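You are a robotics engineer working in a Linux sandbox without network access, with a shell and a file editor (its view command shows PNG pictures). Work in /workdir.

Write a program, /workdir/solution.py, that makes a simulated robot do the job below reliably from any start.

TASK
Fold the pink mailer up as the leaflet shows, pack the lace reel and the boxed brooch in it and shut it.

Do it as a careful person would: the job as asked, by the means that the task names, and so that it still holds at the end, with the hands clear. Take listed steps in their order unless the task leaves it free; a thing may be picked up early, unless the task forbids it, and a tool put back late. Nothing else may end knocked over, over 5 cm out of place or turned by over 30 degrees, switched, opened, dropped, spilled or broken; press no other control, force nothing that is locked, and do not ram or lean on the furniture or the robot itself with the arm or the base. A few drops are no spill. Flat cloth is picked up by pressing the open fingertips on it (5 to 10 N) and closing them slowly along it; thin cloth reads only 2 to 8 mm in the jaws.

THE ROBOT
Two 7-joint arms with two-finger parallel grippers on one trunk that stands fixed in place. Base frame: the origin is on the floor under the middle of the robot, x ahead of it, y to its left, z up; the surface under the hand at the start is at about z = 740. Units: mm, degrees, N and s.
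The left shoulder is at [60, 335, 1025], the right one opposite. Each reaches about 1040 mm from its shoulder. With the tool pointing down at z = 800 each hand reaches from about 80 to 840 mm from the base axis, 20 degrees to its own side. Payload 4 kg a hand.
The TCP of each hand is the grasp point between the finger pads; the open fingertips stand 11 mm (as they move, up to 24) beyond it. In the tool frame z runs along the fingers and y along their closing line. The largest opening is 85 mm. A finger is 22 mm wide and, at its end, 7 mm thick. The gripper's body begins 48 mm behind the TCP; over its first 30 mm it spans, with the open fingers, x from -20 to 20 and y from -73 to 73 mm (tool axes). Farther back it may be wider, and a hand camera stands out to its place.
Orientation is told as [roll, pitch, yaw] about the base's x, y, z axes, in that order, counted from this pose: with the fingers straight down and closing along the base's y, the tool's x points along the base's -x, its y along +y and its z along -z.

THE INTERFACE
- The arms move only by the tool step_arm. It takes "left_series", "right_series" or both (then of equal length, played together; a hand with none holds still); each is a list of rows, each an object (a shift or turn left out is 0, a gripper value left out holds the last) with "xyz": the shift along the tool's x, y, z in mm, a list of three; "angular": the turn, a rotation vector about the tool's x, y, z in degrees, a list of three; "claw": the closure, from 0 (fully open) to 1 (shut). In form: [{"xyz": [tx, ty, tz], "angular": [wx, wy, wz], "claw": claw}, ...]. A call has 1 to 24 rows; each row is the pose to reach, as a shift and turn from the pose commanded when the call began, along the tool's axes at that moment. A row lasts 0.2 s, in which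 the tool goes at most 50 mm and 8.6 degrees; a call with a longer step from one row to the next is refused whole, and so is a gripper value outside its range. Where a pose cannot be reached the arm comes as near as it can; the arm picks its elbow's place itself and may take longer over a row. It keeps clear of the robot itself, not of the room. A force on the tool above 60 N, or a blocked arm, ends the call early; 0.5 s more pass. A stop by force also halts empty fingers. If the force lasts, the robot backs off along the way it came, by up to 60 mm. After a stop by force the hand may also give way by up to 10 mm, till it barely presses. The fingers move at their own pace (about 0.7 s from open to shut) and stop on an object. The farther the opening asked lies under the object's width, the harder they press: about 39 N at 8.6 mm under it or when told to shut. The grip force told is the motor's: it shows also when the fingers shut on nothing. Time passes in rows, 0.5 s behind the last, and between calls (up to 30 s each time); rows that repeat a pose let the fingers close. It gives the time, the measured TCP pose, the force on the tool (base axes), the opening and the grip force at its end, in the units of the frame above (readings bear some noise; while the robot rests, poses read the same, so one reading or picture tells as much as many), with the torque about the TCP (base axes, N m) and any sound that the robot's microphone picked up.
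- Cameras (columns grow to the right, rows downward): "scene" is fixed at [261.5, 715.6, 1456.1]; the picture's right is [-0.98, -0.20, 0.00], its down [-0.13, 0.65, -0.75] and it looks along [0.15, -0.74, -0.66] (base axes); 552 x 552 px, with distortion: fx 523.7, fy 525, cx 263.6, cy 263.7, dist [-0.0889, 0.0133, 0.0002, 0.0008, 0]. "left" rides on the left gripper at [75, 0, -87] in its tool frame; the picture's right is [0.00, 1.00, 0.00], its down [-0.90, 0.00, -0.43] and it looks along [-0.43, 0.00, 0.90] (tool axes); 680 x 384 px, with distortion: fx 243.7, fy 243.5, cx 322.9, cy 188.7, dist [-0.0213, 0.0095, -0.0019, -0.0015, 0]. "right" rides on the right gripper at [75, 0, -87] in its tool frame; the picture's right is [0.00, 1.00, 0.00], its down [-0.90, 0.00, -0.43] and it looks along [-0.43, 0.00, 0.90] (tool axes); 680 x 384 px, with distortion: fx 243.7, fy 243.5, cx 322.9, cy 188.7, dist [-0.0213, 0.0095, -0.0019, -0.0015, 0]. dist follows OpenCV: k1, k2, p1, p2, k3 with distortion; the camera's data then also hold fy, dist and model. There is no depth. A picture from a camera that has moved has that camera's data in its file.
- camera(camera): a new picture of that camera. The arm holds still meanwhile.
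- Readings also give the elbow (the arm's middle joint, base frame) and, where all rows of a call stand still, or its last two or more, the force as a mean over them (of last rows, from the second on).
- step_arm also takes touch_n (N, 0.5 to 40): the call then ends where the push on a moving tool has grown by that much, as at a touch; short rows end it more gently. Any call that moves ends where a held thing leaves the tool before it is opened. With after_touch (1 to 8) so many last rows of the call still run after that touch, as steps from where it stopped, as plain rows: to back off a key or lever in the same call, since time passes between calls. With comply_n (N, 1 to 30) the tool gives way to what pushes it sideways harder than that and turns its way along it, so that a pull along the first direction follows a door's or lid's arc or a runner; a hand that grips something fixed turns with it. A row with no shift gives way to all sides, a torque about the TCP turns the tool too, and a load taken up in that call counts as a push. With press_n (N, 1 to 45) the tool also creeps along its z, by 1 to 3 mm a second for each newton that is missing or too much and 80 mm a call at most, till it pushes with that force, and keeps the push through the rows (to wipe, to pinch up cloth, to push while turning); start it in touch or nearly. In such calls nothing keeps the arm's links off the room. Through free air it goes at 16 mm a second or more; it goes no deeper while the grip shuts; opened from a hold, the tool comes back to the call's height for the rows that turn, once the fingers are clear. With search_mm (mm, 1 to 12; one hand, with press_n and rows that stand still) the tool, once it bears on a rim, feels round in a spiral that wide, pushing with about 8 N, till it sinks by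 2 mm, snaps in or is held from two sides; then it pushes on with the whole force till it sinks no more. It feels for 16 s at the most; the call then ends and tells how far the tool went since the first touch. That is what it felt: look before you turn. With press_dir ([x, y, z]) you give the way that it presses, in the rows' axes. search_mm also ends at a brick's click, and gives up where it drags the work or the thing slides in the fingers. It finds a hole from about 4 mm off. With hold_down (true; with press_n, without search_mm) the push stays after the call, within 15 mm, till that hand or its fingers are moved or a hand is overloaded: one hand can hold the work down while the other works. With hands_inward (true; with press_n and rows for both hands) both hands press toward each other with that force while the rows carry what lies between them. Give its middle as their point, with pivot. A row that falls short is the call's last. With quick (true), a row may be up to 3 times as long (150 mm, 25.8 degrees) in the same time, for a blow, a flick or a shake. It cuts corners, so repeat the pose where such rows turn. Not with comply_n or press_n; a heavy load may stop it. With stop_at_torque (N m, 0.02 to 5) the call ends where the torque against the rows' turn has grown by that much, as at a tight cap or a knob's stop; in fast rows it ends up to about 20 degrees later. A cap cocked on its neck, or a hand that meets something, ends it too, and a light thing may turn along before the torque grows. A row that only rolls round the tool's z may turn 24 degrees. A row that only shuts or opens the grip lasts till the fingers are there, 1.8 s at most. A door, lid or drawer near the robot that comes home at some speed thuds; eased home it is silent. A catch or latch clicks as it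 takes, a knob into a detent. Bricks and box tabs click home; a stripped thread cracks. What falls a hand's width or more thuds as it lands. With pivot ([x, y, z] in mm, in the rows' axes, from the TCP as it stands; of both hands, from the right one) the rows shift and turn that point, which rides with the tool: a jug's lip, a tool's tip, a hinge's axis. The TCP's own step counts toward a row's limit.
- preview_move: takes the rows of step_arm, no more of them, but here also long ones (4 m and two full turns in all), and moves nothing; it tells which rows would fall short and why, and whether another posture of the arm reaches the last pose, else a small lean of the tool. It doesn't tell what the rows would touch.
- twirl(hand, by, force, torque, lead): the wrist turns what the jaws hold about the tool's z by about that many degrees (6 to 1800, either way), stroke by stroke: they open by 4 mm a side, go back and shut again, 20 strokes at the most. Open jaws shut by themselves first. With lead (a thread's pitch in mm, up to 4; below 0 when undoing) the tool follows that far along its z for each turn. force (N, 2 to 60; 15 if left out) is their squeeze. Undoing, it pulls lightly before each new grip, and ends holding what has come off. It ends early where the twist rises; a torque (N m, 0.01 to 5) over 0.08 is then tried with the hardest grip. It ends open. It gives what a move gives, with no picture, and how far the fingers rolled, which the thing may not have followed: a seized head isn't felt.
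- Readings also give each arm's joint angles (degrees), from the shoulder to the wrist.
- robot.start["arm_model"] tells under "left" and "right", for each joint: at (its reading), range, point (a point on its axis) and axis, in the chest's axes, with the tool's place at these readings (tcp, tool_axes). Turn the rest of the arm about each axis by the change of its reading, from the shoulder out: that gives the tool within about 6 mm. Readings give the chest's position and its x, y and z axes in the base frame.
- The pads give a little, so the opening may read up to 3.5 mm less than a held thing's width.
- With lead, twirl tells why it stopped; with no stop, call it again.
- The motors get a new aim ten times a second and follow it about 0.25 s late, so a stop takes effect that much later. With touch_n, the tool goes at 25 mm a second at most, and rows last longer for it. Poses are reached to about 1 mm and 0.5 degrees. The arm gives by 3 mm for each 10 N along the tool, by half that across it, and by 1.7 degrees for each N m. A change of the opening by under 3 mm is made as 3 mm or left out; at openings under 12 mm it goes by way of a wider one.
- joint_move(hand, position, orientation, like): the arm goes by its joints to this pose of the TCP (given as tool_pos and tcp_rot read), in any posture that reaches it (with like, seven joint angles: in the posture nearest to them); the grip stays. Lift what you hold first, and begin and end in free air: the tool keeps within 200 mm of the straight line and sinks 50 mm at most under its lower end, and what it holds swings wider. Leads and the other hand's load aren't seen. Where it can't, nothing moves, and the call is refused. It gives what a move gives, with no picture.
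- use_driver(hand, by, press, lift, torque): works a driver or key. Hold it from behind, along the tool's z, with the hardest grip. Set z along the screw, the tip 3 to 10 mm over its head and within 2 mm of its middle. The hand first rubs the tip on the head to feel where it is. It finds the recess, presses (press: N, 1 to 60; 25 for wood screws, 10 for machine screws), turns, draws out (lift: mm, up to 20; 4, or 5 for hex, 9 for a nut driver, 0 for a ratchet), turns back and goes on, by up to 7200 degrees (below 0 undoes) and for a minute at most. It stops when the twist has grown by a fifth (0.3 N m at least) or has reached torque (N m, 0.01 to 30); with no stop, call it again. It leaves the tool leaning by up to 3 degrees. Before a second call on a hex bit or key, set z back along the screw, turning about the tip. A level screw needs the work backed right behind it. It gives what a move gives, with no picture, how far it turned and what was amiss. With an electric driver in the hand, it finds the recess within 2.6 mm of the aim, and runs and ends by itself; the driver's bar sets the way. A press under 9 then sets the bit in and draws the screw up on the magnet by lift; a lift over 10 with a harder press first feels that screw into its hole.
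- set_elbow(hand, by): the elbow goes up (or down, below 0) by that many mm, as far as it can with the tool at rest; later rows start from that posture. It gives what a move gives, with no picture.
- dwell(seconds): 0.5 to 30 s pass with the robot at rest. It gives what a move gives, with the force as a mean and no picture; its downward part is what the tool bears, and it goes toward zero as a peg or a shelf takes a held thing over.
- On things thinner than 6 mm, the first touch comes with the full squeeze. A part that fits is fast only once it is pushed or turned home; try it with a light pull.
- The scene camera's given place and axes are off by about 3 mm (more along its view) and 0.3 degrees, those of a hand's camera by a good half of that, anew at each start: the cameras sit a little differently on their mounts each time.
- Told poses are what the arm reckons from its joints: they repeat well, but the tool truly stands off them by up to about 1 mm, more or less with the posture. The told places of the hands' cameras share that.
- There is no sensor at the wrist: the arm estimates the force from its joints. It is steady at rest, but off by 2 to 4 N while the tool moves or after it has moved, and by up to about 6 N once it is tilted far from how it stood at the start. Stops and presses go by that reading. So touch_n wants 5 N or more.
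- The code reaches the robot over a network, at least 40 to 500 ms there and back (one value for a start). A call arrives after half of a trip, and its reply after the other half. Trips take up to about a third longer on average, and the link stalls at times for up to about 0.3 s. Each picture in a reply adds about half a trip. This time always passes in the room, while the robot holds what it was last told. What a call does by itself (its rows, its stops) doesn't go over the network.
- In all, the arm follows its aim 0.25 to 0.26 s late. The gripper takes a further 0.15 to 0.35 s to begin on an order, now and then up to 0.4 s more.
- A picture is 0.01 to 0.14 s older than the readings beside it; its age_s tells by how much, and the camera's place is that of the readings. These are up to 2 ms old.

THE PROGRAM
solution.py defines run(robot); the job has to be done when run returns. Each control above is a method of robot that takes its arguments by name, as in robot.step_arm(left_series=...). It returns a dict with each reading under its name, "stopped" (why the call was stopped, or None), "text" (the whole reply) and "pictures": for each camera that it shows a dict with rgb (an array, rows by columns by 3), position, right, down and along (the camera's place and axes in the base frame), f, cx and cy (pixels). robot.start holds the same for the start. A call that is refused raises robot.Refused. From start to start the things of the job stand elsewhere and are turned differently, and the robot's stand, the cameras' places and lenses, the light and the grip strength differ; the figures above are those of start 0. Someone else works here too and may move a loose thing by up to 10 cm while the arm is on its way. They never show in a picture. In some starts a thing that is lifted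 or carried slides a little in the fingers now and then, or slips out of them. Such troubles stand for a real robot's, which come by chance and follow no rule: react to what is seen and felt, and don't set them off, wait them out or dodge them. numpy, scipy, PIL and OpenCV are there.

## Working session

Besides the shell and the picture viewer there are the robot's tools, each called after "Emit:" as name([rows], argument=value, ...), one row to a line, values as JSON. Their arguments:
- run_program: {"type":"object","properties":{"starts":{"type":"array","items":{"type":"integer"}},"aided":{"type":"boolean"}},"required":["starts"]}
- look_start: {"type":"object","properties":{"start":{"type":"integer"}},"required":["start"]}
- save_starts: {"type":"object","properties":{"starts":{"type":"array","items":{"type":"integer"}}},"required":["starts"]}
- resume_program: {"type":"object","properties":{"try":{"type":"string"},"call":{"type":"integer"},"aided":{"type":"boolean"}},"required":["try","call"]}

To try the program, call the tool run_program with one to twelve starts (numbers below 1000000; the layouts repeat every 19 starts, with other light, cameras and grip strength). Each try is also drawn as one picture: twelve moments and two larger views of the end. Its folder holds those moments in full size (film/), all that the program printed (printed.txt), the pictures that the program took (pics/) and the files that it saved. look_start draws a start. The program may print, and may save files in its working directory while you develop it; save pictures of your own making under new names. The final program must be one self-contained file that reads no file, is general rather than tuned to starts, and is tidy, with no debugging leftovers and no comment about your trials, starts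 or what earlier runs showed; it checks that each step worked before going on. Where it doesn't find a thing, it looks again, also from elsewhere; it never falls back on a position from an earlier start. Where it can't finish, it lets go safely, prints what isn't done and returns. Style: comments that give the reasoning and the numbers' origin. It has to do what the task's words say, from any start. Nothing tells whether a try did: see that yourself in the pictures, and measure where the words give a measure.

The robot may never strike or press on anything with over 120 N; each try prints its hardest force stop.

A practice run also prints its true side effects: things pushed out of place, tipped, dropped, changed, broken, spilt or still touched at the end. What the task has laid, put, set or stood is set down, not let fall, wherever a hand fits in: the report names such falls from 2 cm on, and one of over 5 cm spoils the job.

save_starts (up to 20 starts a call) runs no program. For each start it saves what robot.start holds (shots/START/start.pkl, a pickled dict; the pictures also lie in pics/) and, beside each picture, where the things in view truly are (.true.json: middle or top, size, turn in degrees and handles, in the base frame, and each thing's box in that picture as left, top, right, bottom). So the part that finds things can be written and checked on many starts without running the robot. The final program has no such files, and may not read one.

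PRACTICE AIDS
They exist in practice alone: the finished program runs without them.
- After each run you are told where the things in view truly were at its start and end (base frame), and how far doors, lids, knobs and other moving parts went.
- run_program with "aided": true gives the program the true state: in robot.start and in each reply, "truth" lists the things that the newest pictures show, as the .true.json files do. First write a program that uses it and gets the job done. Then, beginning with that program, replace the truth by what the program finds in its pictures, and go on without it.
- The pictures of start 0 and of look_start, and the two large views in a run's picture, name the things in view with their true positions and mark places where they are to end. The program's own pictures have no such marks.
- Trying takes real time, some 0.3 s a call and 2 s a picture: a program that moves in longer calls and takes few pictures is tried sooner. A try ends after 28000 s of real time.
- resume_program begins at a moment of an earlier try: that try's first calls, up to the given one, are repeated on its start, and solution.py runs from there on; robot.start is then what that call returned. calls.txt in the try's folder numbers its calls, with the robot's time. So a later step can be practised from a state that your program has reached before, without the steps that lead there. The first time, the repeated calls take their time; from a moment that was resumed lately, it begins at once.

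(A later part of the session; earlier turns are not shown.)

```bash
cd /workdir && cat src/p5_fold.py
```

```text
    # -- The back wall and the front wall -----------------------------------------------------------

    def lifting(self, x, z, lean):
        """Waypoint of the lifter's shut fingers, with the tips' edge that faces the card at x, z.
        They lean back, so that the card's edge rests on them, and stay clear of its thumb notch."""
        return self.frame.tip((x, self.lifter * 26, z), ry(-lean) @ DOWN, at=(-11, 0, TIP))

    def holding(self, x, y, z, swing=8):
        """Waypoint of the other hand's shut fingers, z above the table and y to their own side."""
        s = -self.lifter
        return self.frame.touch((x, s * y, z), UP, from_side(s, 52, 90, swing))

    def crease_back(self):
        """Hold the back wall down, swing the base up by the overhanging edge, and tip the blank
        back on its base: the back wall and the lid then stand off the table."""
        arms, lifter, holder = self.arms, self.lifter, -self.lifter
        reach = END_X + 113.5  # from the back crease to the front edge

        def under_edge(angle, lean):  # 20 mm deep, and 3 mm into the card so that it grips
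            x = END_X - reach * cos(angle) + 20 * sin(lean) / cos(lean) + 3
            return self.lifting(x, reach * sin(angle) - 20, lean)

        def on_face(angle, lean):
            return self.lifting(END_X - 146 * cos(angle) - CARD / 2 * sin(angle), 146 * sin(angle), lean)

        def on_top(angle, radius=140):
            place = (END_X + 4 - radius * cos(angle), lifter * 26, radius * sin(angle) + 4)
            return self.frame.tip(place, DOWN, at=(11, 0, TIP))

        arms.move({holder: [self.holding(88, y, z, 50) for y, z in ((60, 60), (10, 25), (10, 5))],
                   lifter: [self.lifting(x, z, 12) for x, z in ((-128, 50), (-122, 25), (-119, -20))]})
        arms.press(holder, 20)
        arms.move({lifter: [under_edge(*stop) for stop in ((0, 12), (4, 12), (10, 12), (20, 14), (32, 18))]}, mm=25)
        arms.move({lifter: [under_edge(45, 22), *(on_face(angle, 24) for angle in (60, 75, 88, 96, 96, 96, 96)),
                            on_face(80, 20), on_face(62, 16), on_face(45, 12), self.lifting(-75, 165, 0)]})
        arms.move({holder: [self.holding(88, 40, 35, 50), self.holding(60, 150, 130)],
                   lifter: [self.lifting(-75, 165, 0), on_top(70, 165)]})
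        arms.move({lifter: [*(on_top(angle) for angle in (56, 42, 28, 14, 3)), self.lifting(-60, 130, 0)]})
        self.angles['back'] = 40
        return self.sight(HAND, {'back': 10, 'lid': 5, 'front': 5}).angles['back'] > 22

    def fold_front(self):
        """Hold the base down and bend the front wall far over. Its ears land on the side walls and
        are bent outward, which takes about 17 N."""
        arms, lifter, holder = self.arms, self.lifter, -self.lifter

        def under_edge(angle):
            return self.lifting(-END_X - 62 * cos(angle) + 9, 62 * sin(angle) - 20, 12)

        def on_face(angle, rise=80, radius=52, deeper=0):
            place = vec(-END_X - radius * cos(angle), lifter * 26, CARD / 2 + radius * sin(angle) - deeper)
            return self.frame.touch(place, (-sin(angle), 0, -cos(angle)), ry(-8) @ from_side(lifter, rise, 90), CARD / 2)

        arms.move({holder: [self.holding(24, y, z) for y, z in ((60, 60), (15, 25), (15, 5))],
                   lifter: [self.lifting(x, z, 12) for x, z in ((-120, 60), (-122, 20), (-119, -20))]})
        arms.press(holder, 30)
        arms.move({lifter: [under_edge(angle) for angle in (0, 0, 8, 16, 26, 38, 50)]}, mm=20)
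        arms.move({lifter: [on_face(65, 90, 44), on_face(80, 88, 48), on_face(100, 85, 50), on_face(120),
                            on_face(140, 78, deeper=2)]}, mm=25)
        arms.move({lifter: [on_face(152, 78, deeper=8), on_face(160, 78, deeper=10)]}, mm=6)
        arms.wait(3)
        arms.move({lifter: [*(on_face(angle) for angle in (150, 130, 110, 90, 70)),
                            self.frame.tip((-85, lifter * 26, 90), from_side(lifter, 80, 90)),
                            self.frame.tip((-20, lifter * 130, 140), from_side(lifter, 60, 45), 50)]})
        self.angles.update({'front': 92, ('front ear', LEFT): -42, ('front ear', RIGHT): -42})
        return self.sight([lifter], {'front': 15, 'back': 10}).angles['front'] > 70

    def pinched(self, s):
        """Shut the jaws, and tell whether one thickness of card is between them."""
        self.arms.move({s: [(None, None, 0)] * 5})
        return 1.5 < self.arms.gap(s) < 5

    def bear_down(self, s, newtons=20):
        """Press the mailer on the table by a pinched wall. The push tips the hand up by a degree,
        which would lift the far side, so the hand dips against that."""
        self.arms.press(s, newtons, turn=rx(s * newtons / 18))

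    def hold_back_wall(self):
        """Slide the open jaws over the back wall's flat ear, raise the wall and pinch it. That hand
        then holds the mailer, and keeps the wall square, which the side wall needs to roll over."""
        arms, s, holder = self.arms, self.lifter, -self.lifter

        def astride(angle, x, y, gap):
            axes = ry(90 - angle) @ from_side(s, 21)
            return self.frame.tip((END_X + x, s * y, 32), axes, gap, at=(0, 0, tip_reach(gap)))

        arms.move({s: [self.frame.tip((20, s * 150, 120), from_side(s, 45, 15), 50),
                       self.frame.tip((76, s * 170, 90), from_side(s, 30, -18), 50), astride(70, 28, 150, 50)],
                   holder: [self.holding(20, 18, 14), self.holding(-24, 30, 12), self.holding(-24, 30, 4)]})
        arms.press(holder, 20)
        arms.move({s: [astride(70, 28, 90, 50)]})
        arms.move({s: [astride(74, 5, 88, 50), astride(80, -12, 76, 50), astride(90, -21, 66, 50)]}, mm=15)
        arms.move({s: [astride(90, -14, 64, 34), astride(90, -6, 64, 18), astride(90, 0, 64, 0)]})
        if not self.pinched(s):
            arms.grip(s, 50)
            arms.move({s: [astride(90, 0, 150, 50)]})
            self.sight([s], {'back': 10})
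            return False
        arms.move({holder: [self.holding(-22, 60, 60), self.frame.tip((20, holder * 150, 130), from_side(holder, 45, 45, 8))]})
        self.angles['back'] = 90
        return True

    def move_in(self):
        """Drag the mailer from the edge to where both wrists have room to come from the sides."""
        arms, s, old = self.arms, self.lifter, self.frame
        self.frame = Frame(max(np.polyval(self.edge, old.y) + 120, 430), old.y, 0)
        position, axes = arms.pose(s)
        end = self.frame.point(old.local(position)), self.frame.axes @ old.axes.T @ axes
        arms.move({s: [(position + vec(0, 0, 1.5), axes, 0), (end[0] + vec(0, 0, 1.5), end[1], 0), (*end, 0)],
                   -s: [(None, None, 0), self.side_post(-s)]}, mm=30)
        self.bear_down(s)
        self.sight([-s], {'front': 10, 'lid': 5})
        return 1.5 < arms.gap(s) < 5

    # -- Ears and side walls ------------------------------------------------------------------------

    def side_post(self, s):
        """Waypoint from which this hand's camera sees the whole mailer."""
        return self.frame.tip((-10, s * 215, 100), from_side(s, 40, 0, -8))

    def swing_flap(self, s, end, crease_y, z, axes, peak, start_x=84, longer=0, hold=0):
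        """Carry a flap of the wall at this end (+1 back, -1 front) round its upright crease with the
        shut fingers, and go out the same way: farther out, its tip would catch on the pads.
        A crease yields to 5 N, so more than that at the peak tells that the fingers got stuck."""
        arms = self.arms

        def at(x, y, higher=0):
            return self.frame.tip((end * x, s * y, z + higher), axes)

        def behind(angle):
            radius = longer + np.interp(angle, (10, 85, 110, 165), (35, 30, 39, 39))
            place = (end * (END_X + 1 - radius * sin(angle)), s * (crease_y + radius * cos(angle)), z)
            return self.frame.touch(place, (end * cos(angle), s * sin(angle), 0), axes, CARD / 2)

        angles = [angle for angle in (10, 35, 60, 85, 110, 130, 150) if angle < peak] + [peak]
        arms.move({s: [at(start_x, 150, 11), at(start_x - 2, 112), *map(behind, angles)]}, mm=30)
        free = arms.load(s) < 14
        if hold:
            arms.wait(hold)
        arms.move({s: [*(behind(angle) for angle in angles[:3:-1] + [100]), at(21, crease_y + 26), at(21, 145, 8)]}, mm=30)
        return free

    def poking(self, s, x):
        """Waypoints that push the ear at x in to 100 degrees. It then rests at the top of its
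        friction's range; under 75 degrees its foot would stand on the side wall and lock it."""
        return [self.frame.tip((x, s * y, z), from_side(s, 28)) for y, z in ((135, 22), (100, 17), (81, 17), (135, 22))]

    def fold_ears(self, s):
        """The ears are pushed at their feet: higher up, the push would tip their wall."""
        arms = self.arms
        for name, end, swing, start_x in (('back ear', 1, -16, 84), ('front ear', -1, 10, 112)):
            if self.angles.get((name, s), 0) < 60:
                free = self.swing_flap(s, end, EAR_Y, 16.5, from_side(s, 28, 0, swing), 165, start_x, hold=0.5)
                self.angles[name, s] = 84 if free else 45
                if not free:
                    break
        # The hand has brushed the back ear while at the front one. And until the first side wall
        # is up, the front wall isn't held and has sunk back a little.
        stops = ((-84, 130), (-84, 66), (-66, 66), (-60, 66), (-60, 66), (-74, 66), (-74, 150)) if s != self.lifter else ()
        arms.move({s: [*self.poking(s, 20), *(self.frame.tip((x, s * y, 42), from_side(s, 28)) for x, y in stops), self.side_post(s)]})
        ears = [(name, s) for name in ('back ear', 'front ear')]
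        seen = self.sight([s], {ear: 15 for ear in ears if self.angles[ear] > 60})
        return all(seen.angles[ear] >= 60 for ear in ears)

    def raise_side(self, s):
        """The holder tips the mailer so that a finger gets under the side flap. The finger raises
        it till the outer wall lies on the ears, and goes on to break the crease at the wall's top."""
        arms, holder = self.arms, -s

        def at(y, z, rise):
            return self.frame.tip((-22, s * y, z), from_side(s, rise))

        def behind(angle, radius, rise, slope):
            """At this angle and radius about the foot crease, against card of this slope."""
            place = (-22, s * (SIDE_Y + radius * cos(angle)), CARD / 2 + radius * sin(angle))
            return self.frame.touch(place, (0, s * sin(slope), -cos(slope)), from_side(s, rise), CARD / 2)

        # It tips about the other side's wall if that stands, else about the ear that lies there.
        far, tilt = (SIDE_Y, 10) if self.angles.get(('outer', holder), 0) else (120, 9)
        position, axes = arms.pose(holder)
        pivot, turn = self.frame.point((0, holder * far, 0)), self.frame.axes @ rx(s * tilt) @ self.frame.axes.T
        tipped = pivot + turn @ (position + vec(0, 0, 2) - pivot), turn @ axes, 0
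        arms.move({s: [at(236, 70, 36), at(228, 26, 33)], holder: [tipped]}, deg=3)
        arms.move({s: [at(194, 12, 33)]})
        arms.move({holder: [(position - vec(0, 0, 5), axes, 0)]}, deg=3)
        self.bear_down(holder)
        arms.move({s: [behind(*stop) for stop in ((25, 101, 30, 40), (40, 99, 28, 60), (55, 97, 30, 80),
                                                  (70, 95, 35, 95), (85, 93, 40, 110), (100, 91, 45, 130),
                                                  (112, 88, 50, 150), (120, 80, 60, 170), (125, 70, 65, 190))]}, mm=20)
        arms.move({s: [at(55, 85, 60), at(90, 95, 50), at(140, 90, 42), self.side_post(s)]})
        self.angles.update({('outer', s): 47, ('top', s): 45})
        seen = self.sight([s], {('outer', s): 10, ('top', s): 10, ('inner', s): 5})
        if seen.angles['outer', s] < 15:
            arms.move({s: [self.frame.tip((0, s * 140, 60), from_side(s, 28)), *self.poking(s, 20), *self.poking(s, -20),
                           self.frame.tip((0, s * 140, 60), from_side(s, 28)), self.side_post(s)]})
        return seen.angles['outer', s] > 25 and seen.angles['top', s] > 20

    def roll_side(self, s):
        """One open finger raises the outer wall again, the other rolls the inner wall over the
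        ears; then the jaws shut on the double wall, and a push on its top sends the tab home."""
        arms, leaning = self.arms, ry(-15) @ DOWN  # the lean keeps the hand off the lid

        def outer_finger(y, z, rise, gap):
            axes = ry(-15) @ from_side(s, rise, 90)
            return self.frame.tip((-5, s * y, z), axes, gap, at=(0, s * gap / 2, tip_reach(gap)))

        def above(x, y, z, gap=0):
            return self.frame.tip((x, s * y, z), leaning, gap)

        clicks = arms.clicks
        arms.move({s: [outer_finger(205, 50, 38, 50)]})
        arms.move({s: [outer_finger(y, z, 38, 50) for y, z in ((195, 38), (165, 42), (135, 46), (110, 47), (86, 46))]}, mm=30)
        arms.move({s: [outer_finger(85.5, *stop) for stop in ((44, 60, 50), (38, 75, 45), (32, 90, 40), (27, 90, 34))]}, mm=20)
        arms.move({s: [outer_finger(85, 25, 90, 22)] * 2 + [above(-5, 80, 23)] * 5}, mm=20)
        rolled = 6 < arms.gap(s) < 13  # outer wall, ear and inner wall
        arms.move({s: [above(-5, 78, 23, 30)] * 3 + [above(-25, 78, 90, 30)]})
        if rolled:
            arms.move({s: [above(-10, 78, 95)] * 2 + [above(0, 78, 72)]})
            arms.press(s, 14, rows=8, hold=False)
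            if arms.clicks == clicks:
                arms.press(s, 24, rows=6, hold=False)
            arms.move({s: [above(-10, 76, 100)]})
        self.angles.update({('outer', s): 90, ('top', s): 90, ('inner', s): 90})
        return rolled and arms.clicks > clicks

    def change_hands(self):
        """The free hand pinches the front wall, and the other lets go of the back wall."""
        arms, s = self.arms, -self.lifter

        def astride(y, z):
            return self.frame.tip((-END_X - 1, s * y, z), from_side(s, 60), 35)

        arms.move({s: [self.frame.tip((-30, s * 75, 125), from_side(s, 70, 45), 35), astride(64, 80), astride(40, 38)]})
        if not self.pinched(s):
            arms.grip(s, 35)
            arms.move({s: [astride(64, 90), self.side_post(s)]})
            self.sight([s], {'front': 10})
            return False
        self.bear_down(s)
        arms.release(-s, 30)
        arms.move({-s: [self.frame.tip((54, -s * 150, 38), from_side(-s, 21), 30), self.side_post(-s)]})
        self.sight([-s], {('front ear', -s): 10})
        return True
```

```bash
cd /workdir && cat src/p6_pack.py
```

```text
    def let_go_of_box(self):
        arms, s = self.arms, -self.lifter
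        arms.release(s, 35)
        arms.move({s: [self.frame.tip((-52, s * 66, 90), from_side(s, 60), 35), self.side_post(s)],
                   -s: [(None, None, None), self.side_post(-s)]})
        seen = self.sight(HAND, {'lid': 5, **{('outer', s): 5 for s in HAND}})
        self.closer = self.hand_for(self.items['round'])
        return all(abs(seen.angles['outer', s] - 90) < 12 for s in HAND)

    # -- Packing ----------------------------------------------------------------------------------

    def hand_for(self, item):
        return LEFT if self.frame.local(item.origin)[1] > 0 else RIGHT

    def plan_grasp(self, shape):
        """(hand, Frame of the thing turned to the jaws, lean) with room for the wrist and the hand.

        The jaws close across the box. The reel goes to the back of it, so that hand leans away
        from the lid. The last joint's range lets a hand turn inward only."""
        item = self.items[shape]
        s, mailer = self.hand_for(item), rim_points(self.frame, self.angles)
        if shape == 'round':
            choices = [(s * yaw, 17) for yaw in range(0, 181, 15)]
        else:
            choices = [(s * ((s * item.yaw + 20) % 90 - 20 + more), lean) for lean in (0, 10) for more in (0, 90)]

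        def want(choice):
            position, axes, _ = waypoint = self.gripping(Frame(item.x, item.y, choice[0]), shape, choice[1], 0, 0)
            hand = position + HAND_CORNERS @ axes.T
            clearance = np.linalg.norm(hand[:, None] - mailer, axis=2).min()
            return max(ROOM[0] + 10 - wrist_room(s, waypoint), 0) + 2 * max(25 - clearance, 0)

        yaw, lean = min(choices, key=want)
        return s, Frame(item.x, item.y, yaw), lean

    @staticmethod
    def gripping(place, shape, lean, z, gap, tilt=0):
        """Waypoint of the jaws round a thing that is z above this place. The tilt is about its lower
        edge on the side that the hand then leans to."""
        tips = vec(GRIP_X[shape], 0, 5 + 11 * sin(lean))  # their lowest corner 5 mm up the thing
        edge = vec(0, -np.sign(tilt) * ITEM_WIDTH / 2, 0)
        return place.tip(edge + rx(tilt) @ (tips - edge) + vec(0, 0, z), rx(tilt) @ ry(-lean) @ DOWN, gap,
                         at=(0, 0, tip_reach(ITEM_WIDTH)))

    def spot_item(self, s, shape):
        """Whether this hand's camera shows the thing where it was; else note where it is now."""
        view, item = self.arms.view(s), self.items[shape]
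        score, place = fit_item(view, item.x, item.y, TABLE_Z + ITEM_HEIGHT, shape, reach=50)
        if score < ITEM_SCORE:
            place = find_items([view]).get(shape) or self.search_item(shape)
            self.items[shape] = place
            return False
        self.items[shape] = place
        return place.offset(item)[0] < 12

    def search_item(self, shape):
        """Look over the table from above, from several places."""
        arms = self.arms
        arms.move({s: [(vec(*arms.aim[s][0][:2], 1000), None, 85)] for s in HAND})
        for x, y in SURVEY:
            arms.move({s: [(vec(x, self.frame.y / 2 + s * y, 1030), ry(18) @ DOWN, 85)] for s in HAND})
            place = find_items([arms.view(s) for s in HAND]).get(shape)
            if place:
                return place
        raise Failed('the %s is not to be seen' % ITEM_NAME[shape])

    def pick_up(self, shape):
        """Returns the hand that holds the thing, its place and the hand's lean; None if it failed."""
        arms = self.arms
        for z in (110, 45):  # it may have been moved meanwhile: look from above, and again from close by
            if z > 100:
                s, place, lean = self.plan_grasp(shape)
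            arms.move({s: [self.gripping(place, shape, lean, z, 85)]})
            if not self.spot_item(s, shape):
                arms.move({s: [(arms.aim[s][0] + vec(0, 0, max(110 - z, 0)), None, 85)]})
                return None
            item = self.items[shape]
            place = Frame(item.x, item.y, place.yaw + (wrap(item.yaw - place.yaw, 90) if shape == 'square' else 0))
        arms.move({s: [self.gripping(place, shape, lean, 28, 85)]})
        if arms.move({s: [self.gripping(place, shape, lean, 0, 85)]}, touch_n=10):
            arms.move({s: [(None, None, 44)] * 5})
            if abs(arms.gap(s) - 53) < 4:
                return s, place, lean
            arms.grip(s, 85)
        arms.move({s: [self.gripping(place, shape, lean, 110, 85)]})
        return None

    def pack(self, shape):
        """The hand's links are wider than the box leaves room for beside a wall, so the thing is
        tilted, set down on its inner edge and let go. It is carried low for as long as it can be."""
        arms = self.arms
        held = self.pick_up(shape)
        if not held:
            return False
        s, place, lean = held
        side = self.closer if shape == 'round' else -self.closer
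        x, y = SLOT[shape]

        def over_slot(z, gap, back=0, inward=0):
            return self.gripping(self.frame.shifted(x - back, side * (y - inward)), shape, lean, CARD + 0.5 + z, gap, side * 17)

        beside = self.frame.shifted(-20, s * 215)
        try:
            arms.move({s: [self.gripping(place, shape, lean, 15, 44), self.gripping(beside, shape, lean, 18, 44),
                           self.gripping(self.frame.shifted(-20, s * 135), shape, lean, 78, 44),
                           over_slot(75, 44, 12, 15), over_slot(40, 44, 4, 8), over_slot(14, 44)]}, carrying=True)
            arms.move({s: [over_slot(0, 44)]}, carrying=True, touch_n=8)
        except Slipped:
            self.items[shape] = Frame(*arms.pose(s)[0][:2], 0)
            if abs(self.frame.local(arms.pose(s)[0])[1]) > SIDE_Y:
                arms.move({s: [(arms.pose(s)[0] + vec(0, 0, 80), None, 85)]})
                return False
        arms.release(s, 62)
        arms.move({s: [(arms.aim[s][0] + vec(0, 0, 20), None, 62), over_slot(55, 62, 0, 8), over_slot(110, 62, 20, 8),
                       self.frame.tip((0, 0, 125), DOWN, 85)]})
        found = self.find_in_box(s, shape)
        arms.move({s: [self.frame.tip((-20, s * 215, 140), DOWN, 85)]})
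        return found

    def find_in_box(self, s, shape):
        score, place = fit_item(self.arms.view(s), *self.frame.origin[:2], TABLE_Z + CARD + ITEM_HEIGHT, shape, reach=50)
        if score > 0.4:
            self.items[shape] = place
        return score > 0.4

    # -- The lid ------------------------------------------------------------------------------------
    #
    # It has no catch: only the tuck flap's spring against the front wall keeps it shut. So that
    # flap is bent no farther than it takes to enter, and is held from its first bend until it is in.

    def hold_lid(self):
        """Slide the open jaws over a flat wing and pinch the upright lid."""
        arms, s = self.arms, -self.closer
        arms.move({side: [self.side_post(side)] for side in HAND})
        self.sight(HAND, {'lid': 5})

        def astride(y):
            return self.frame.tip((END_X + 0.8, s * y, 115), from_side(s, 10), 36)

        arms.move({s: [astride(160), astride(59)]})
        if not self.pinched(s):
            arms.grip(s, 36)
            arms.move({s: [astride(160)]})
            return False
        self.bear_down(s, 15)
        return True

    def hold_wing(self):
        """Fold the other wing square and pinch it flat on the lid, as a handle to swing the lid by."""
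        arms, s = self.arms, self.closer

        def astride(x, y, gap):
            return self.frame.tip((x, s * y, 125), from_side(s, 14, 0, 3), gap, at=(0, 0, tip_reach(gap)))

        arms.move({s: [self.frame.tip((40, s * 180, 125), from_side(s, 20, 0, -16))]})
        self.swing_flap(s, 1, WING_Y, 118, from_side(s, 10, 0, -16), 140, longer=2)
        arms.move({s: [astride(40, 135, 50)] * 3 + [astride(40, 90, 50), astride(40, 52, 50)]}, mm=20)
        arms.move({s: [astride(44, 52, 36), astride(48, 52, 20)] + [astride(51, 52, 0)] * 5})
        if not 4.5 < arms.gap(s) < 14:  # lid and wing, with the crease's bulge
            arms.grip(s, 36)
            arms.move({s: [astride(44, 160, 36)]})
            return False
        self.bear_down(s, 15)
        self.angles['wing', s] = 175
        return True

    def fold_wing(self):
        arms, s = self.arms, -self.closer
        if arms.gap(s) > 1:
            arms.release(s, 30)
            arms.move({s: [self.frame.tip((END_X + 0.8, s * 150, 120), from_side(s, 10), 30)]})
        self.swing_flap(s, 1, WING_Y, 118, from_side(s, 10, 0, -16), 172, longer=2, hold=1)
        self.angles['wing', s] = 96
        arms.move({s: [self.frame.tip((-10, s * 200, 150), from_side(s, 30, 0, -8))]})
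        return self.sight([s], {('wing', s): 15}).angles['wing', s] > 80

    def shut_lid(self):
        """One hand swings the lid while the other bends the tuck flap and leads it in behind the
        front wall; that hand then takes the lid over and presses it home."""
        arms, s, guide = self.arms, self.closer, -self.closer
        hinge = vec(END_X + 0.4, 0, RIM)
        position, axes = arms.pose(s)

        def up(angle):  # along a panel that leans this far toward the front
            return vec(-sin(angle), 0, cos(angle))

        def swung(lid):
            pivot, turn = self.frame.point(hinge), self.frame.axes @ ry(-lid) @ self.frame.axes.T
            return pivot + turn @ (position - pivot) - vec(0, 0, 1), turn @ axes, 0

        def on_tuck(lid, tuck, radius=36, off=CARD / 2, y=42):
            place = hinge + LID * up(lid) + radius * up(lid + tuck) + vec(0, guide * y, 0)
            return self.frame.touch(place, up(lid + tuck - 90), from_side(guide, 15, 0, -4), off)

        def on_lid(lid, off=CARD / 2):
            return self.frame.touch(hinge + 78 * up(lid) + vec(0, guide * 10, 0), up(lid - 90), from_side(guide, 45), off)

        arms.move({guide: [self.frame.tip((40, guide * 150, 190), from_side(guide, 15, 0, -4)),
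                           on_tuck(0, 0, off=14, y=120), on_tuck(0, 0, off=14),
                           *(on_tuck(0, tuck) for tuck in (0, 20, 45, 70, 92))]}, mm=30)
        stops = ((8, 95, 36), (20, 98, 36), (35, 103, 37), (48, 109, 38))
        arms.move({s: [swung(stop[0]) for stop in stops], guide: [on_tuck(*stop) for stop in stops]}, deg=6)
        stops = ((57, 112, 37), (65, 111, 27))
        arms.move({s: [swung(stop[0]) for stop in stops], guide: [on_tuck(*stop) for stop in stops]}, deg=3)
        arms.move({guide: [on_tuck(65, 111, 25, 16), on_tuck(65, 111, -35, 16), on_lid(65, 30), on_lid(67)]})
        arms.release(s, 16)
        arms.move({s: [(arms.aim[s][0] + self.frame.axes @ vec(-8, s * 90, 14), None, 16)]}, mm=20)
        arms.move({guide: [on_lid(78), on_lid(88)]}, mm=10)
        arms.press(guide, 10, rows=6, hold=False)
        arms.wait(3)
        arms.move({guide: [on_lid(90, 15)]}, mm=4)
        arms.move({guide: [on_lid(90, 70), self.side_post(guide)], s: [(None, None, 0), self.side_post(s)]})
        arms.wait(3)
        self.angles.update({'lid': 90, 'tuck': 90, ('wing', LEFT): 98, ('wing', RIGHT): 98})
        return self.sight(HAND, {'lid': 8}).angles['lid'] > 80

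    def clear_hands(self):
        self.arms.move({s: [self.frame.tip((-30, s * 230, 230), from_side(s, 65), 85)] for s in HAND})
        return True
```

```bash
cd /workdir && cat src/p2_vision.py; cat dev/harness.py; cat dev/build.py
```

```text
# ---------------------------------------------------------------------------------------------
# Vision
# ---------------------------------------------------------------------------------------------

class View:
    """A picture with its camera. Colours are judged against the green of the table top in the
    same picture, since exposure and colour cast differ between cameras."""

    def __init__(self, picture, mount=np.zeros(6)):
        self.told = (np.asarray(picture['position'], float),
                     np.array([picture[k] for k in ('right', 'down', 'along')], float))
        self.remount(mount)
        self.focal = vec(picture['f'], picture.get('fy', picture['f']))
        self.centre = vec(picture['cx'], picture['cy'])
        self.lens = picture.get('dist', np.zeros(5))
        self.rgb = cv2.GaussianBlur(np.asarray(picture['rgb'], np.float32), (0, 0), 0.7)
        red, self.green, blue = np.moveaxis(self.rgb, -1, 0)
        # The table is the greenest large thing in any view; the grippers are darker than 45.
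        lit = self.green > min(45, np.median(self.green))
        ratio = red / (self.green + 1)
        table = np.median(self.rgb[lit & (ratio <= np.percentile(ratio[lit], 5) + 0.08)], 0) + 1
        # Zero on the table in light or shade, and linear in the pixel, so blur doesn't shift edges.
        self.red = red - self.green * float(table[0] / table[1])
        self.redness = self.red / (self.green + 10)
        yellowness = (self.green * float(table[2] / table[1]) - blue) / (self.green + 10)
        # Redness is 0 +- 0.04 on the table, about 0.15 on white and 0.35 or more on the card (less
        # where red is overexposed). The wooden floor is as red as the card, but much yellower.
        self.table = (self.redness < 0.075) & (self.green > 0.33 * table[1])
        self.pink = ((self.redness > np.where(red > 240, 0.1, 0.22)) & (red > 0.4 * table[0])
                     & (yellowness < 0.1 * self.redness))

    def remount(self, mount):
        """Correct the told place by a shift along and a turn about the camera's own axes."""
        self.position = self.told[0] + mount[:3] @ self.told[1]
        self.axes = rx(mount[3]) @ ry(mount[4]) @ rz(mount[5]) @ self.told[1]

    def project(self, points):
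        """Pixels of base-frame points; those behind the camera land far outside the picture."""
        p = (np.asarray(points, float) - self.position) @ self.axes.T
        x, y = np.moveaxis(p[..., :2] / np.maximum(p[..., 2:], 5.0), -1, 0)
        k1, k2, p1, p2, k3 = self.lens
        r2 = x * x + y * y
        near = np.minimum(1.0, 3.0 / (r2 + 1e-9))  # the lens model ends at the picture's corners
        r2 = r2 * near
        radial = 1 + r2 * (k1 + r2 * (k2 + r2 * k3))
        u = x * radial + 2 * p1 * x * y * near + p2 * (r2 + 2 * x * x * near)
        v = y * radial + p1 * (r2 + 2 * y * y * near) + 2 * p2 * x * y * near
        return np.clip(np.stack([u, v], -1) * self.focal + self.centre, -8000, 8000)

    def sample(self, image, pixels):
        """The image at these pixels (a 2-d array of them); 0 outside the picture."""
        return cv2.remap(np.asarray(image, np.float32), pixels.astype(np.float32), None, cv2.INTER_LINEAR)

    def plan(self, image, x, y, z):
        """The image as it lies on the level plane at height z, at these grids of x and y."""
        return self.sample(image, self.project(np.dstack([x, y, np.full(x.shape, z)])))


def rings_of(pixels):
    return np.split(pixels, np.cumsum([len(p) for _, p in RIMS])[:-1])


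def cover(view, pixels, scale):
    """Mask of what the mailer with these rim pixels covers, at this scale of the picture."""
    mask = np.zeros([int(scale * n) for n in view.green.shape], np.uint8)
    rings = rings_of(pixels)
    for upper, lower in zip(rings[::2], rings[1::2]):
        hull = cv2.convexHull(np.round(8 * scale * np.vstack([upper, lower])).astype(np.int32))
        cv2.fillConvexPoly(mask, hull, 1, shift=3)
    return mask


def silhouette(view, pixels):
    """Which of the rim's pixels lie on the mailer's silhouette, and their outward normals."""
    height, width = view.green.shape
    mask, rings = cover(view, pixels, 2), rings_of(pixels)  # twice as fine: an edge is 2 pixels wide
    tangent = np.vstack([np.roll(r, -1, 0) - np.roll(r, 1, 0) for r in rings])
    normal = tangent[:, ::-1] * (1, -1) / (np.linalg.norm(tangent, axis=1, keepdims=True) + 1e-9)
    steps = vec(-4, -0.8, 0.8, 4)[:, None]
    covered = view.sample(mask, 2 * (pixels[:, None] + steps * normal[:, None])) > 0.5
    flip = ~covered[:, :2].any(1) & covered[:, 2]
    edge = flip | ~covered[:, 2:].any(1) & covered[:, 1]
    edge &= (pixels > 4).all(1) & (pixels < (width - 5, height - 5)).all(1)
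    normal[flip] *= -1
    return np.flatnonzero(edge), normal[edge]


def card_edges(view, pixels, normals, reach):
    """For each pixel, how far along its normal the nearest step from card to table lies (else nan)."""
    steps = np.arange(-reach - 3, reach + 3.01, 0.5)
    line = pixels[:, None] + steps[:, None] * normals[:, None]
    red, pink, table = (view.sample(image, line) for image in (view.red, view.pink, view.table))
    # The step is where the profile crosses the mean of its values 2.5 pixels to either side.
    excess = red[:, 5:-5] - (red[:, :-10] + red[:, 10:]) / 2
    clean = (pink[:, :-10] > 0.5) & (table[:, 10:] > 0.5)
    crossing = clean[:, :-1] & (excess[:, :-1] >= 0) & (excess[:, 1:] < 0)
    where = steps[5:-6] + 0.5 * excess[:, :-1] / np.maximum(excess[:, :-1] - excess[:, 1:], 1e-6)
    where = np.where(crossing, where, np.inf)
    nearest = where[np.arange(len(where)), np.abs(where).argmin(1)]
    return np.where(np.isfinite(nearest), nearest, np.nan)


def fit_outline(views, draw, guess, spread, reaches=(14, 10, 7, 4, 3, 2, 2)):
    """Fit parameters so that the mailer's silhouette lies on the edges between card and table.

    draw(parameters) gives the rim's pixels in each view; guess and spread are the prior; reaches
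    are the search widths in pixels. Returns parameters, their spread and the number of points hit.
    """
    prior, p = np.diag(1 / np.square(spread)), guess.copy()
    for reach in reaches:
        moved = [draw(p + step) for step in 0.1 * np.eye(len(p))]
        slopes, misses = [np.zeros((0, len(p)))], [np.zeros(0)]
        for k, (view, pixels) in enumerate(zip(views, draw(p))):
            index, normals = silhouette(view, pixels)
            if len(index):
                misses.append(card_edges(view, pixels[index], normals, reach))
                slopes.append(np.stack([((m[k] - pixels)[index] * normals).sum(1) / 0.1 for m in moved], 1))
        slopes, misses = np.vstack(slopes), np.concatenate(misses)
        slopes, misses = slopes[~np.isnan(misses)], misses[~np.isnan(misses)]
        step = np.zeros(len(p))
        for _ in range(6):  # Cauchy weights; neighbours on an edge count as a quarter each
            weight = 0.25 / (1 + ((misses - slopes @ step) / (0.3 * reach)) ** 2)
            information = slopes.T @ (weight[:, None] * slopes) + prior
            step = np.linalg.solve(information, slopes.T @ (weight * misses) + prior @ (guess - p))
        p += step
    return p, np.sqrt(np.diag(np.linalg.inv(information))), int((np.abs(misses - slopes @ step) < 1).sum())


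def fit_area(views, draw, guess, spread):
    """Rough fit from far off: step each parameter while the mailer covers more card and less table."""
    evidence = [1.0 * view.pink - view.table for view in views]

    def score(p):  # a step of one spread has to win 30 pixels
        covered = sum(e[cover(view, pixels, 1) > 0].sum() for e, view, pixels in zip(evidence, views, draw(p)))
        return covered - 30 * np.abs((p - guess) / spread).sum()

    p, best = guess, score(guess)
    for size in (4, 2, 1, 0.5):
        before = -np.inf
        while best > before:
            before = best
            for step in size * np.diag(spread):
                best, p = max((best, p), *((score(q), q) for q in (p + step, p - step)), key=lambda c: c[0])
    return p


class Sighting:
    """The mailer's place, and the angles of the creases in `free` (name -> spread), from pictures."""

    def __init__(self, views, frame, angles, free=None):
        free = free or {}

        def draw(p):
            points = rim_points(Frame(*p[:3]), {**angles, **dict(zip(free, p[3:]))})
            return [view.project(points) for view in views]

        spread = vec(6, 6, 3, *free.values())
        rough = fit_area(views, draw, vec(frame.x, frame.y, frame.yaw, *(angles.get(n, 0) for n in free)), spread)
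        p, spread, self.support = fit_outline(views, draw, rough, spread)
        self.frame = Frame(*p[:3])
        self.angles = {**angles, **dict(zip(free, p[3:]))}
        self.spread = dict(zip(['x', 'y', 'yaw', *free], spread))


def calibrate(views, frame):
    """The hand cameras' mounts and the flat blank's place, from views (side -> list) taken with
    different turns of the wrists: a mount's error turns with the wrist, and the blank stays."""
    def mounts(p):
        return {LEFT: p[3:9], RIGHT: p[9:15]}

    def draw(p):
        points = rim_points(Frame(*p[:3]), {})
        for s in HAND:
            for view in views[s]:
                view.remount(mounts(p)[s])
        return [view.project(points) for s in HAND for view in views[s]]

    mount_spread = [2.0] * 3 + [0.2] * 3  # as the robot's description gives it
    p, _, support = fit_outline([view for s in HAND for view in views[s]], draw,
                                vec(frame.x, frame.y, frame.yaw, *[0] * 12), vec(10, 10, 5, *2 * mount_spread))
    return mounts(p), Frame(*p[:3]), support


def table_grid(step):
    """x and y of a grid over all of the table that the hands can reach."""
    return np.meshgrid(np.arange(100, 900, step), np.arange(-700, 700, step), indexing='ij')


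def find_blank(views):
    """Rough place of the flat blank: its outline is matched with a plan of card against table."""
    step, half = 5.0, 62
    x, y = table_grid(step)
    plan = np.clip(sum(v.plan(1.0 * v.pink - v.table, x, y, TABLE_Z + CARD) for v in views), -1, 1)
    plan = np.pad(plan, half)
    best = (-np.inf, None)
    for yaw in range(0, 360, 4):
        shape = np.zeros((2 * half + 1, 2 * half + 1), np.float32)
        for _, _, _, outline in PATTERN.values():
            corners = np.array(outline, float) @ rz(yaw)[:2, :2].T / step + half
            cv2.fillConvexPoly(shape, np.round(8 * corners[:, ::-1]).astype(np.int32), 1, shift=3)
        shape = 2 * shape - cv2.dilate(shape, np.ones((11, 11)))  # card +1, a band round it -1
        score = cv2.matchTemplate(plan, shape, cv2.TM_CCORR) / np.abs(shape).sum()
        cell = np.unravel_index(score.argmax(), score.shape)
        if score[cell] > best[0]:
            best = (score[cell], Frame(x[cell], y[cell], wrap(yaw)))
    return best[1] if best[0] > 0.5 else None


def find_table_edge(views):
    """x of the table's near edge as a line (slope, intercept) over y, from views straight above it."""
    x, y = table_grid(2.0)
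    found = []
    for view in views:
        top = view.plan(view.table, x, y, TABLE_Z) > 0.5
        # Pieces of the table are large; stray greenish spots on the floor or the stand are not.
        _, labels, stats, _ = cv2.connectedComponentsWithStats(
            cv2.morphologyEx(top.astype(np.uint8), cv2.MORPH_OPEN, np.ones((7, 7))))
        top = (labels > 0) & (stats[labels, cv2.CC_STAT_AREA] > 6000)
        beyond = view.plan(~view.pink, x, y, TABLE_Z) > 0.5  # in view, and not the card's overhang
        found += [(y[i, j], x[i, j]) for j, i in enumerate(top.argmax(0))
                  if i >= 8 and beyond[i - 8:i - 2, j].all() and abs(y[i, j] - view.position[1]) < 350]
    if len(found) < 80:
        return None
    y, x = np.array(found).T
    near = np.abs(x - np.percentile(x, 30)) < 20
    for width in (10, 5, 3):
        line = np.polyfit(y[near], x[near], 1)
        near = np.abs(np.polyval(line, y) - x) < width
        if near.sum() < 80:
            return None
    return line


ITEM_WIDTH, ITEM_HEIGHT = 54.0, 18.0  # both the reel and the brooch's box
ITEM_SCORE = 0.55                     # their outlines score 0.65 to 0.9, anything else under 0.45


def fit_item(view, x, y, z, shape, reach=14):
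    """(score, Frame) of the 'round' or 'square' top at height z near x, y. Both tops are lighter
    than their sides, the table and the card; a score of 1 is a strong step all round."""
    margin = reach + 42
    gx, gy = np.meshgrid(x + np.arange(-margin, margin + 1), y + np.arange(-margin, margin + 1), indexing='ij')
    light = np.log(cv2.GaussianBlur(view.plan(view.green, gx, gy, z), (0, 0), 0.8) + 10)
    slope = np.stack(np.gradient(light))
    slope /= np.linalg.norm(slope, axis=0) + 0.02  # so that a shadow's edge can't outweigh the rest
    if shape == 'round':
        normals = np.c_[cos(np.arange(0, 360, 5)), sin(np.arange(0, 360, 5))]
        points, yaws = ITEM_WIDTH / 2 * normals, [0]
    else:
        normals = np.repeat([(1, 0), (0, 1), (-1, 0), (0, -1)], 18, 0)
        points = ITEM_WIDTH / 2 * normals + np.tile(np.linspace(-24, 24, 18), 4)[:, None] * normals[:, ::-1]
        yaws = range(-45, 45, 2)
    best = (-1.0, None)
    for yaw in yaws:
        turn = rz(yaw)[:2, :2].T
        corners = np.round(points @ turn).astype(int) + 42
        score = sum(-np.tensordot(n, slope[:, i:i + 2 * reach + 1, j:j + 2 * reach + 1], 1)
                    for (i, j), n in zip(corners, normals @ turn)) / len(points)
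        i, j = np.unravel_index(score.argmax(), score.shape)
        if score[i, j] > best[0]:
            best = (score[i, j], Frame(x + i - reach, y + j - reach, yaw))
    return best


def find_items(views):
    """shape -> Frame of the reel and the brooch's box where they lie on the table. Both bear a
    small rose, and unlike the leaflet's drawings they have bare table round them."""
    def ring(inner, outer):
        radius = np.hypot(*np.mgrid[-outer:outer + 1:2, -outer:outer + 1:2])
        inside = (radius >= inner) & (radius <= outer)
        return inside / inside.sum()

    x, y = table_grid(2.0)
    z = TABLE_Z + ITEM_HEIGHT
    best = {}
    for view in views:
        red = view.plan(np.clip(view.redness, 0, 0.8) * (view.green > 45), x, y, z)
        rose = cv2.filter2D(red, -1, ring(0, 4)) - cv2.filter2D(red, -1, ring(14, 18))
        bare = cv2.filter2D(view.plan(view.table, x, y, z), -1, ring(44, 60))
        card = cv2.filter2D(view.plan(view.pink, x, y, z), -1, ring(34, 40))
        peak = (rose > 0.1) & (rose == cv2.dilate(rose, np.ones((21, 21))))
        for i, j in np.argwhere(peak & (bare > 0.3) & (card < 0.3)):
            score, place, shape = max(((*fit_item(view, x[i, j], y[i, j], z, shape), shape)
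                                       for shape in ('round', 'square')), key=lambda fit: fit[0])
            if score > best.get(shape, (ITEM_SCORE,))[0]:
                best[shape] = (score, place)
    return {shape: place for shape, (_, place) in best.items()}


# ======================= development harness (not part of the final program) =======================
import pickle, sys, traceback, time as _time, base64
np.set_printoptions(suppress=True, precision=1, linewidth=250)
_LOG = open('log.txt', 'w')
def log(*a): print(*a, file=_LOG, flush=True)
TRUTH, RECORD = {}, []
SHORT = {'front':'fw','back':'bw','lid':'l','tuck':'tf','back ear':'be','front ear':'fe','wing':'lw','outer':'ow','top':'wt','inner':'iw'}
def short(n): return SHORT[n] if isinstance(n,str) else ('l' if n[1]>0 else 'r')+SHORT[n[0]]
def true_angles(): return {''.join(w[0] for w in n.split()[2:]): t['now'] for n, t in TRUTH.items() if 'now' in t}
def true_pose():
    m = TRUTH.get('pink mailer')
    return None if not m else vec(m['centre'][0], m['centre'][1], wrap(m['yaw'] + 90))
class Spy:
    def __init__(s, robot, n0): s.r, s.start, s.Refused, s.n, s.arms, s.prev, s.where = robot, robot.start, robot.Refused, n0, None, {}, ''; s.see(robot.start)
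    def see(s, o):
        for t in o.get('truth') or []: TRUTH[t['name']] = t
    def __getattr__(s, name):
        def call(**kw):
            o = getattr(s.r, name)(**kw); s.n += 1; s.see(o)
            fr = [f for f in traceback.extract_stack()[:-1] if f.name not in ('move','play','view','<listcomp>','<dictcomp>','sight','wait','grip','press','call','release','pinched','bear_down')][-1]
            if name == 'camera':
                RECORD.append((s.n, kw['camera'], {k: dict(v) for k, v in TRUTH.items()})); return o
            A = true_angles(); ch = ' '.join('%s=%.0f' % (k, v) for k, v in sorted(A.items()) if abs(v - s.prev.get(k, 0)) >= 1.5)
            s.prev.update({k: v for k, v in A.items() if abs(v - s.prev.get(k, 0)) >= 1.5})
            txt = ''
            for h in HAND:
                if HAND[h] + '_series' in kw or name != 'step_arm':
                    e = np.linalg.norm(vec(*o[HAND[h] + '_tool_pos']) - s.arms.aim[h][0])
                    txt += ' %s F%d,%d,%d e%.0f g%.0f' % (HAND[h][0], *np.round(o[HAND[h] + '_force']), e, o[HAND[h] + '_finger_gap'])
                    if 'press_n' in kw: txt += ' z%.1f' % (o[HAND[h] + '_tool_pos'][2] - 740)
                    if wrist_room(h, s.arms.aim[h]) < 256: txt += ' NEAR'
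                    if e > 6 and 'press_n' not in kw and name == 'step_arm' and np.linalg.norm(o[HAND[h] + '_force']) < 8 and not o.get('stopped'): txt += ' J%s %s' % (np.round(o[HAND[h] + '_joint angles']).astype(int), o['text'][:o['text'].find('time')][:160])
            m = TRUTH.get('pink mailer'); tp = true_pose()
            where = '' if tp is None else '[%d %d %d t%d]' % (*tp, m.get('tilt', 0))
            where, s.where = ('' if where == getattr(s, 'where', '') else where), where
            log('%d t%.0f %s:%d%s' % (s.n, o['time'], fr.name[:12], fr.lineno, txt), where, ch,
                ('HEARD %s' % o['heard']) if o.get('heard') else '', ('STOP %s' % o['stopped'][:80]) if o.get('stopped') else '')
            return o
        return call
def describe(job, seen):
    tp, A = true_pose(), true_angles(); f = seen.frame
    e = vec(f.x, f.y, f.yaw) - (0 if tp is None else tp); e[2] = wrap(e[2])
    log('   sight', e, '+-', vec(*[seen.spread[k] for k in ('x','y','yaw')]), 'n%d' % seen.support,
        ' '.join('%s %.0f(%.0f)' % (short(k), seen.angles[k], A.get(short(k), np.nan)) for k in seen.spread if k not in ('x','y','yaw')))
_sight = Job.sight
def sight(self, *a, **k):
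    RECORD.append(('sight', (self.frame.x, self.frame.y, self.frame.yaw), dict(self.angles), a, k, dict(self.arms.mounts)))
    seen = _sight(self, *a, **k); describe(self, seen); return seen
Job.sight = sight
_fit = fit_item
def fit_item(view, x, y, z, shape, reach=14):
    r = _fit(view, x, y, z, shape, reach)
    if reach > 14: log('   fit', shape, '%.2f' % r[0], vec(r[1].x, r[1].y, r[1].yaw), TRUTH.get(ITEM_NAME[shape], {}).get('centre'))
    return r
def state(job):
    F = lambda f: f and (f.x, f.y, f.yaw)
    d = {k: v for k, v in job.__dict__.items() if k not in ('arms', 'start_views', 'frame', 'items')}
    return dict(d, frame=F(job.frame), items={k: F(v) for k, v in job.items.items()}, aim=dict(job.arms.aim), strained=set(job.arms.strained), mounts=job.arms.mounts, clicks=job.arms.clicks)
def restore(job, d):
    d = dict(d); job.arms.strained = d.pop('strained', set(HAND)); job.arms.aim, job.arms.mounts, job.arms.clicks = d.pop('aim'), d.pop('mounts'), d.pop('clicks')
    job.frame = Frame(*d.pop('frame')); job.items = {k: Frame(*v) for k, v in d.pop('items').items()}; job.__dict__.update(d)
def run(robot):
    spy = Spy(robot, FIRST_CALL); job = Job(spy); spy.arms = job.arms; STATES = {}
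    if STATE: restore(job, pickle.loads(base64.b64decode(STATE)))
    try:
        for name in RUN_STEPS:
            STATES[name] = (spy.n, pickle.dumps(state(job), 2)); pickle.dump(STATES, open('states.pkl', 'wb'))
            for attempt in range(max([n for f, n, _ in STEPS if f.__name__ == name] + [1])):
                if getattr(job, name)(): break
                log('!! %s did not work' % name)
            else: raise Failed(name)
            tp = true_pose(); f = job.frame
            log('== %s done; call %d; frame %s err %s' % (name, spy.n, vec(f.x, f.y, f.yaw), None if tp is None else vec(f.x, f.y, f.yaw) - tp))
            if name.startswith('pack') or name == 'shut_lid':
                for k, n in ITEM_NAME.items():
                    if n in TRUTH and tp is not None: log('   ', n, 'true', Frame(*tp).local(TRUTH[n]['centre']), TRUTH[n].get('yaw'), TRUTH[n].get('tilt'), 'seen', job.frame.local(job.items[k].origin), job.items[k].yaw)
            if name == 'survey': log('   edge', job.edge * (57, 1), {k: vec(v.x, v.y, v.yaw) for k, v in job.items.items()})
            if name == 'place_blank': log('   mounts', job.arms.mounts, 'lifter', job.lifter)
        STATES['end'] = (spy.n, pickle.dumps(state(job), 2)); pickle.dump(STATES, open('states.pkl', 'wb'))
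        log('ALL DONE', ' '.join('%s=%.0f' % kv for kv in sorted(true_angles().items())))
    except Exception:
        log(traceback.format_exc()[-700:]); print('FAILED', sys.exc_info()[1])
    pickle.dump(RECORD, open('record.pkl', 'wb'))
"""build.py steps(comma list | a..b) [run_dir state_name] [+extra.py]   or   build.py final"""
import sys,glob,pickle,base64,re
args=[a for a in sys.argv[1:] if not a.startswith('+')]; extra=''.join(open(a[1:]).read() for a in sys.argv[1:] if a.startswith('+'))
src=''.join(open(f).read() for f in sorted(glob.glob('/workdir/src/p*.py')))
if args[0]=='final':
    open('/workdir/solution.py','w').write(src.rstrip()+'\n'); sys.exit()
steps=args[0].split(',')
if '..' in args[0]:
    order=re.findall(r'\(Job\.(\w+),',src); a,b=args[0].split('..'); steps=order[order.index(a) if a else 0:order.index(b)+1 if b else None]
n,st=0,None
if len(args)>1:
    d=glob.glob('/workdir/runs/%s*'%args[1])[0]; S=pickle.load(open(d+'/states.pkl','rb')); n,st=S[args[2] if len(args)>2 else steps[0] if steps[0] in S else 'end']
    st=base64.b64encode(st).decode(); print('resume',d.split('/')[-1],'call',n)
open('/workdir/solution.py','w').write(src+open('/workdir/dev/harness.py').read()+extra+'\nRUN_STEPS=%r\nFIRST_CALL=%d\nSTATE=%r\n'%(steps,n,st))
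print(steps)
```

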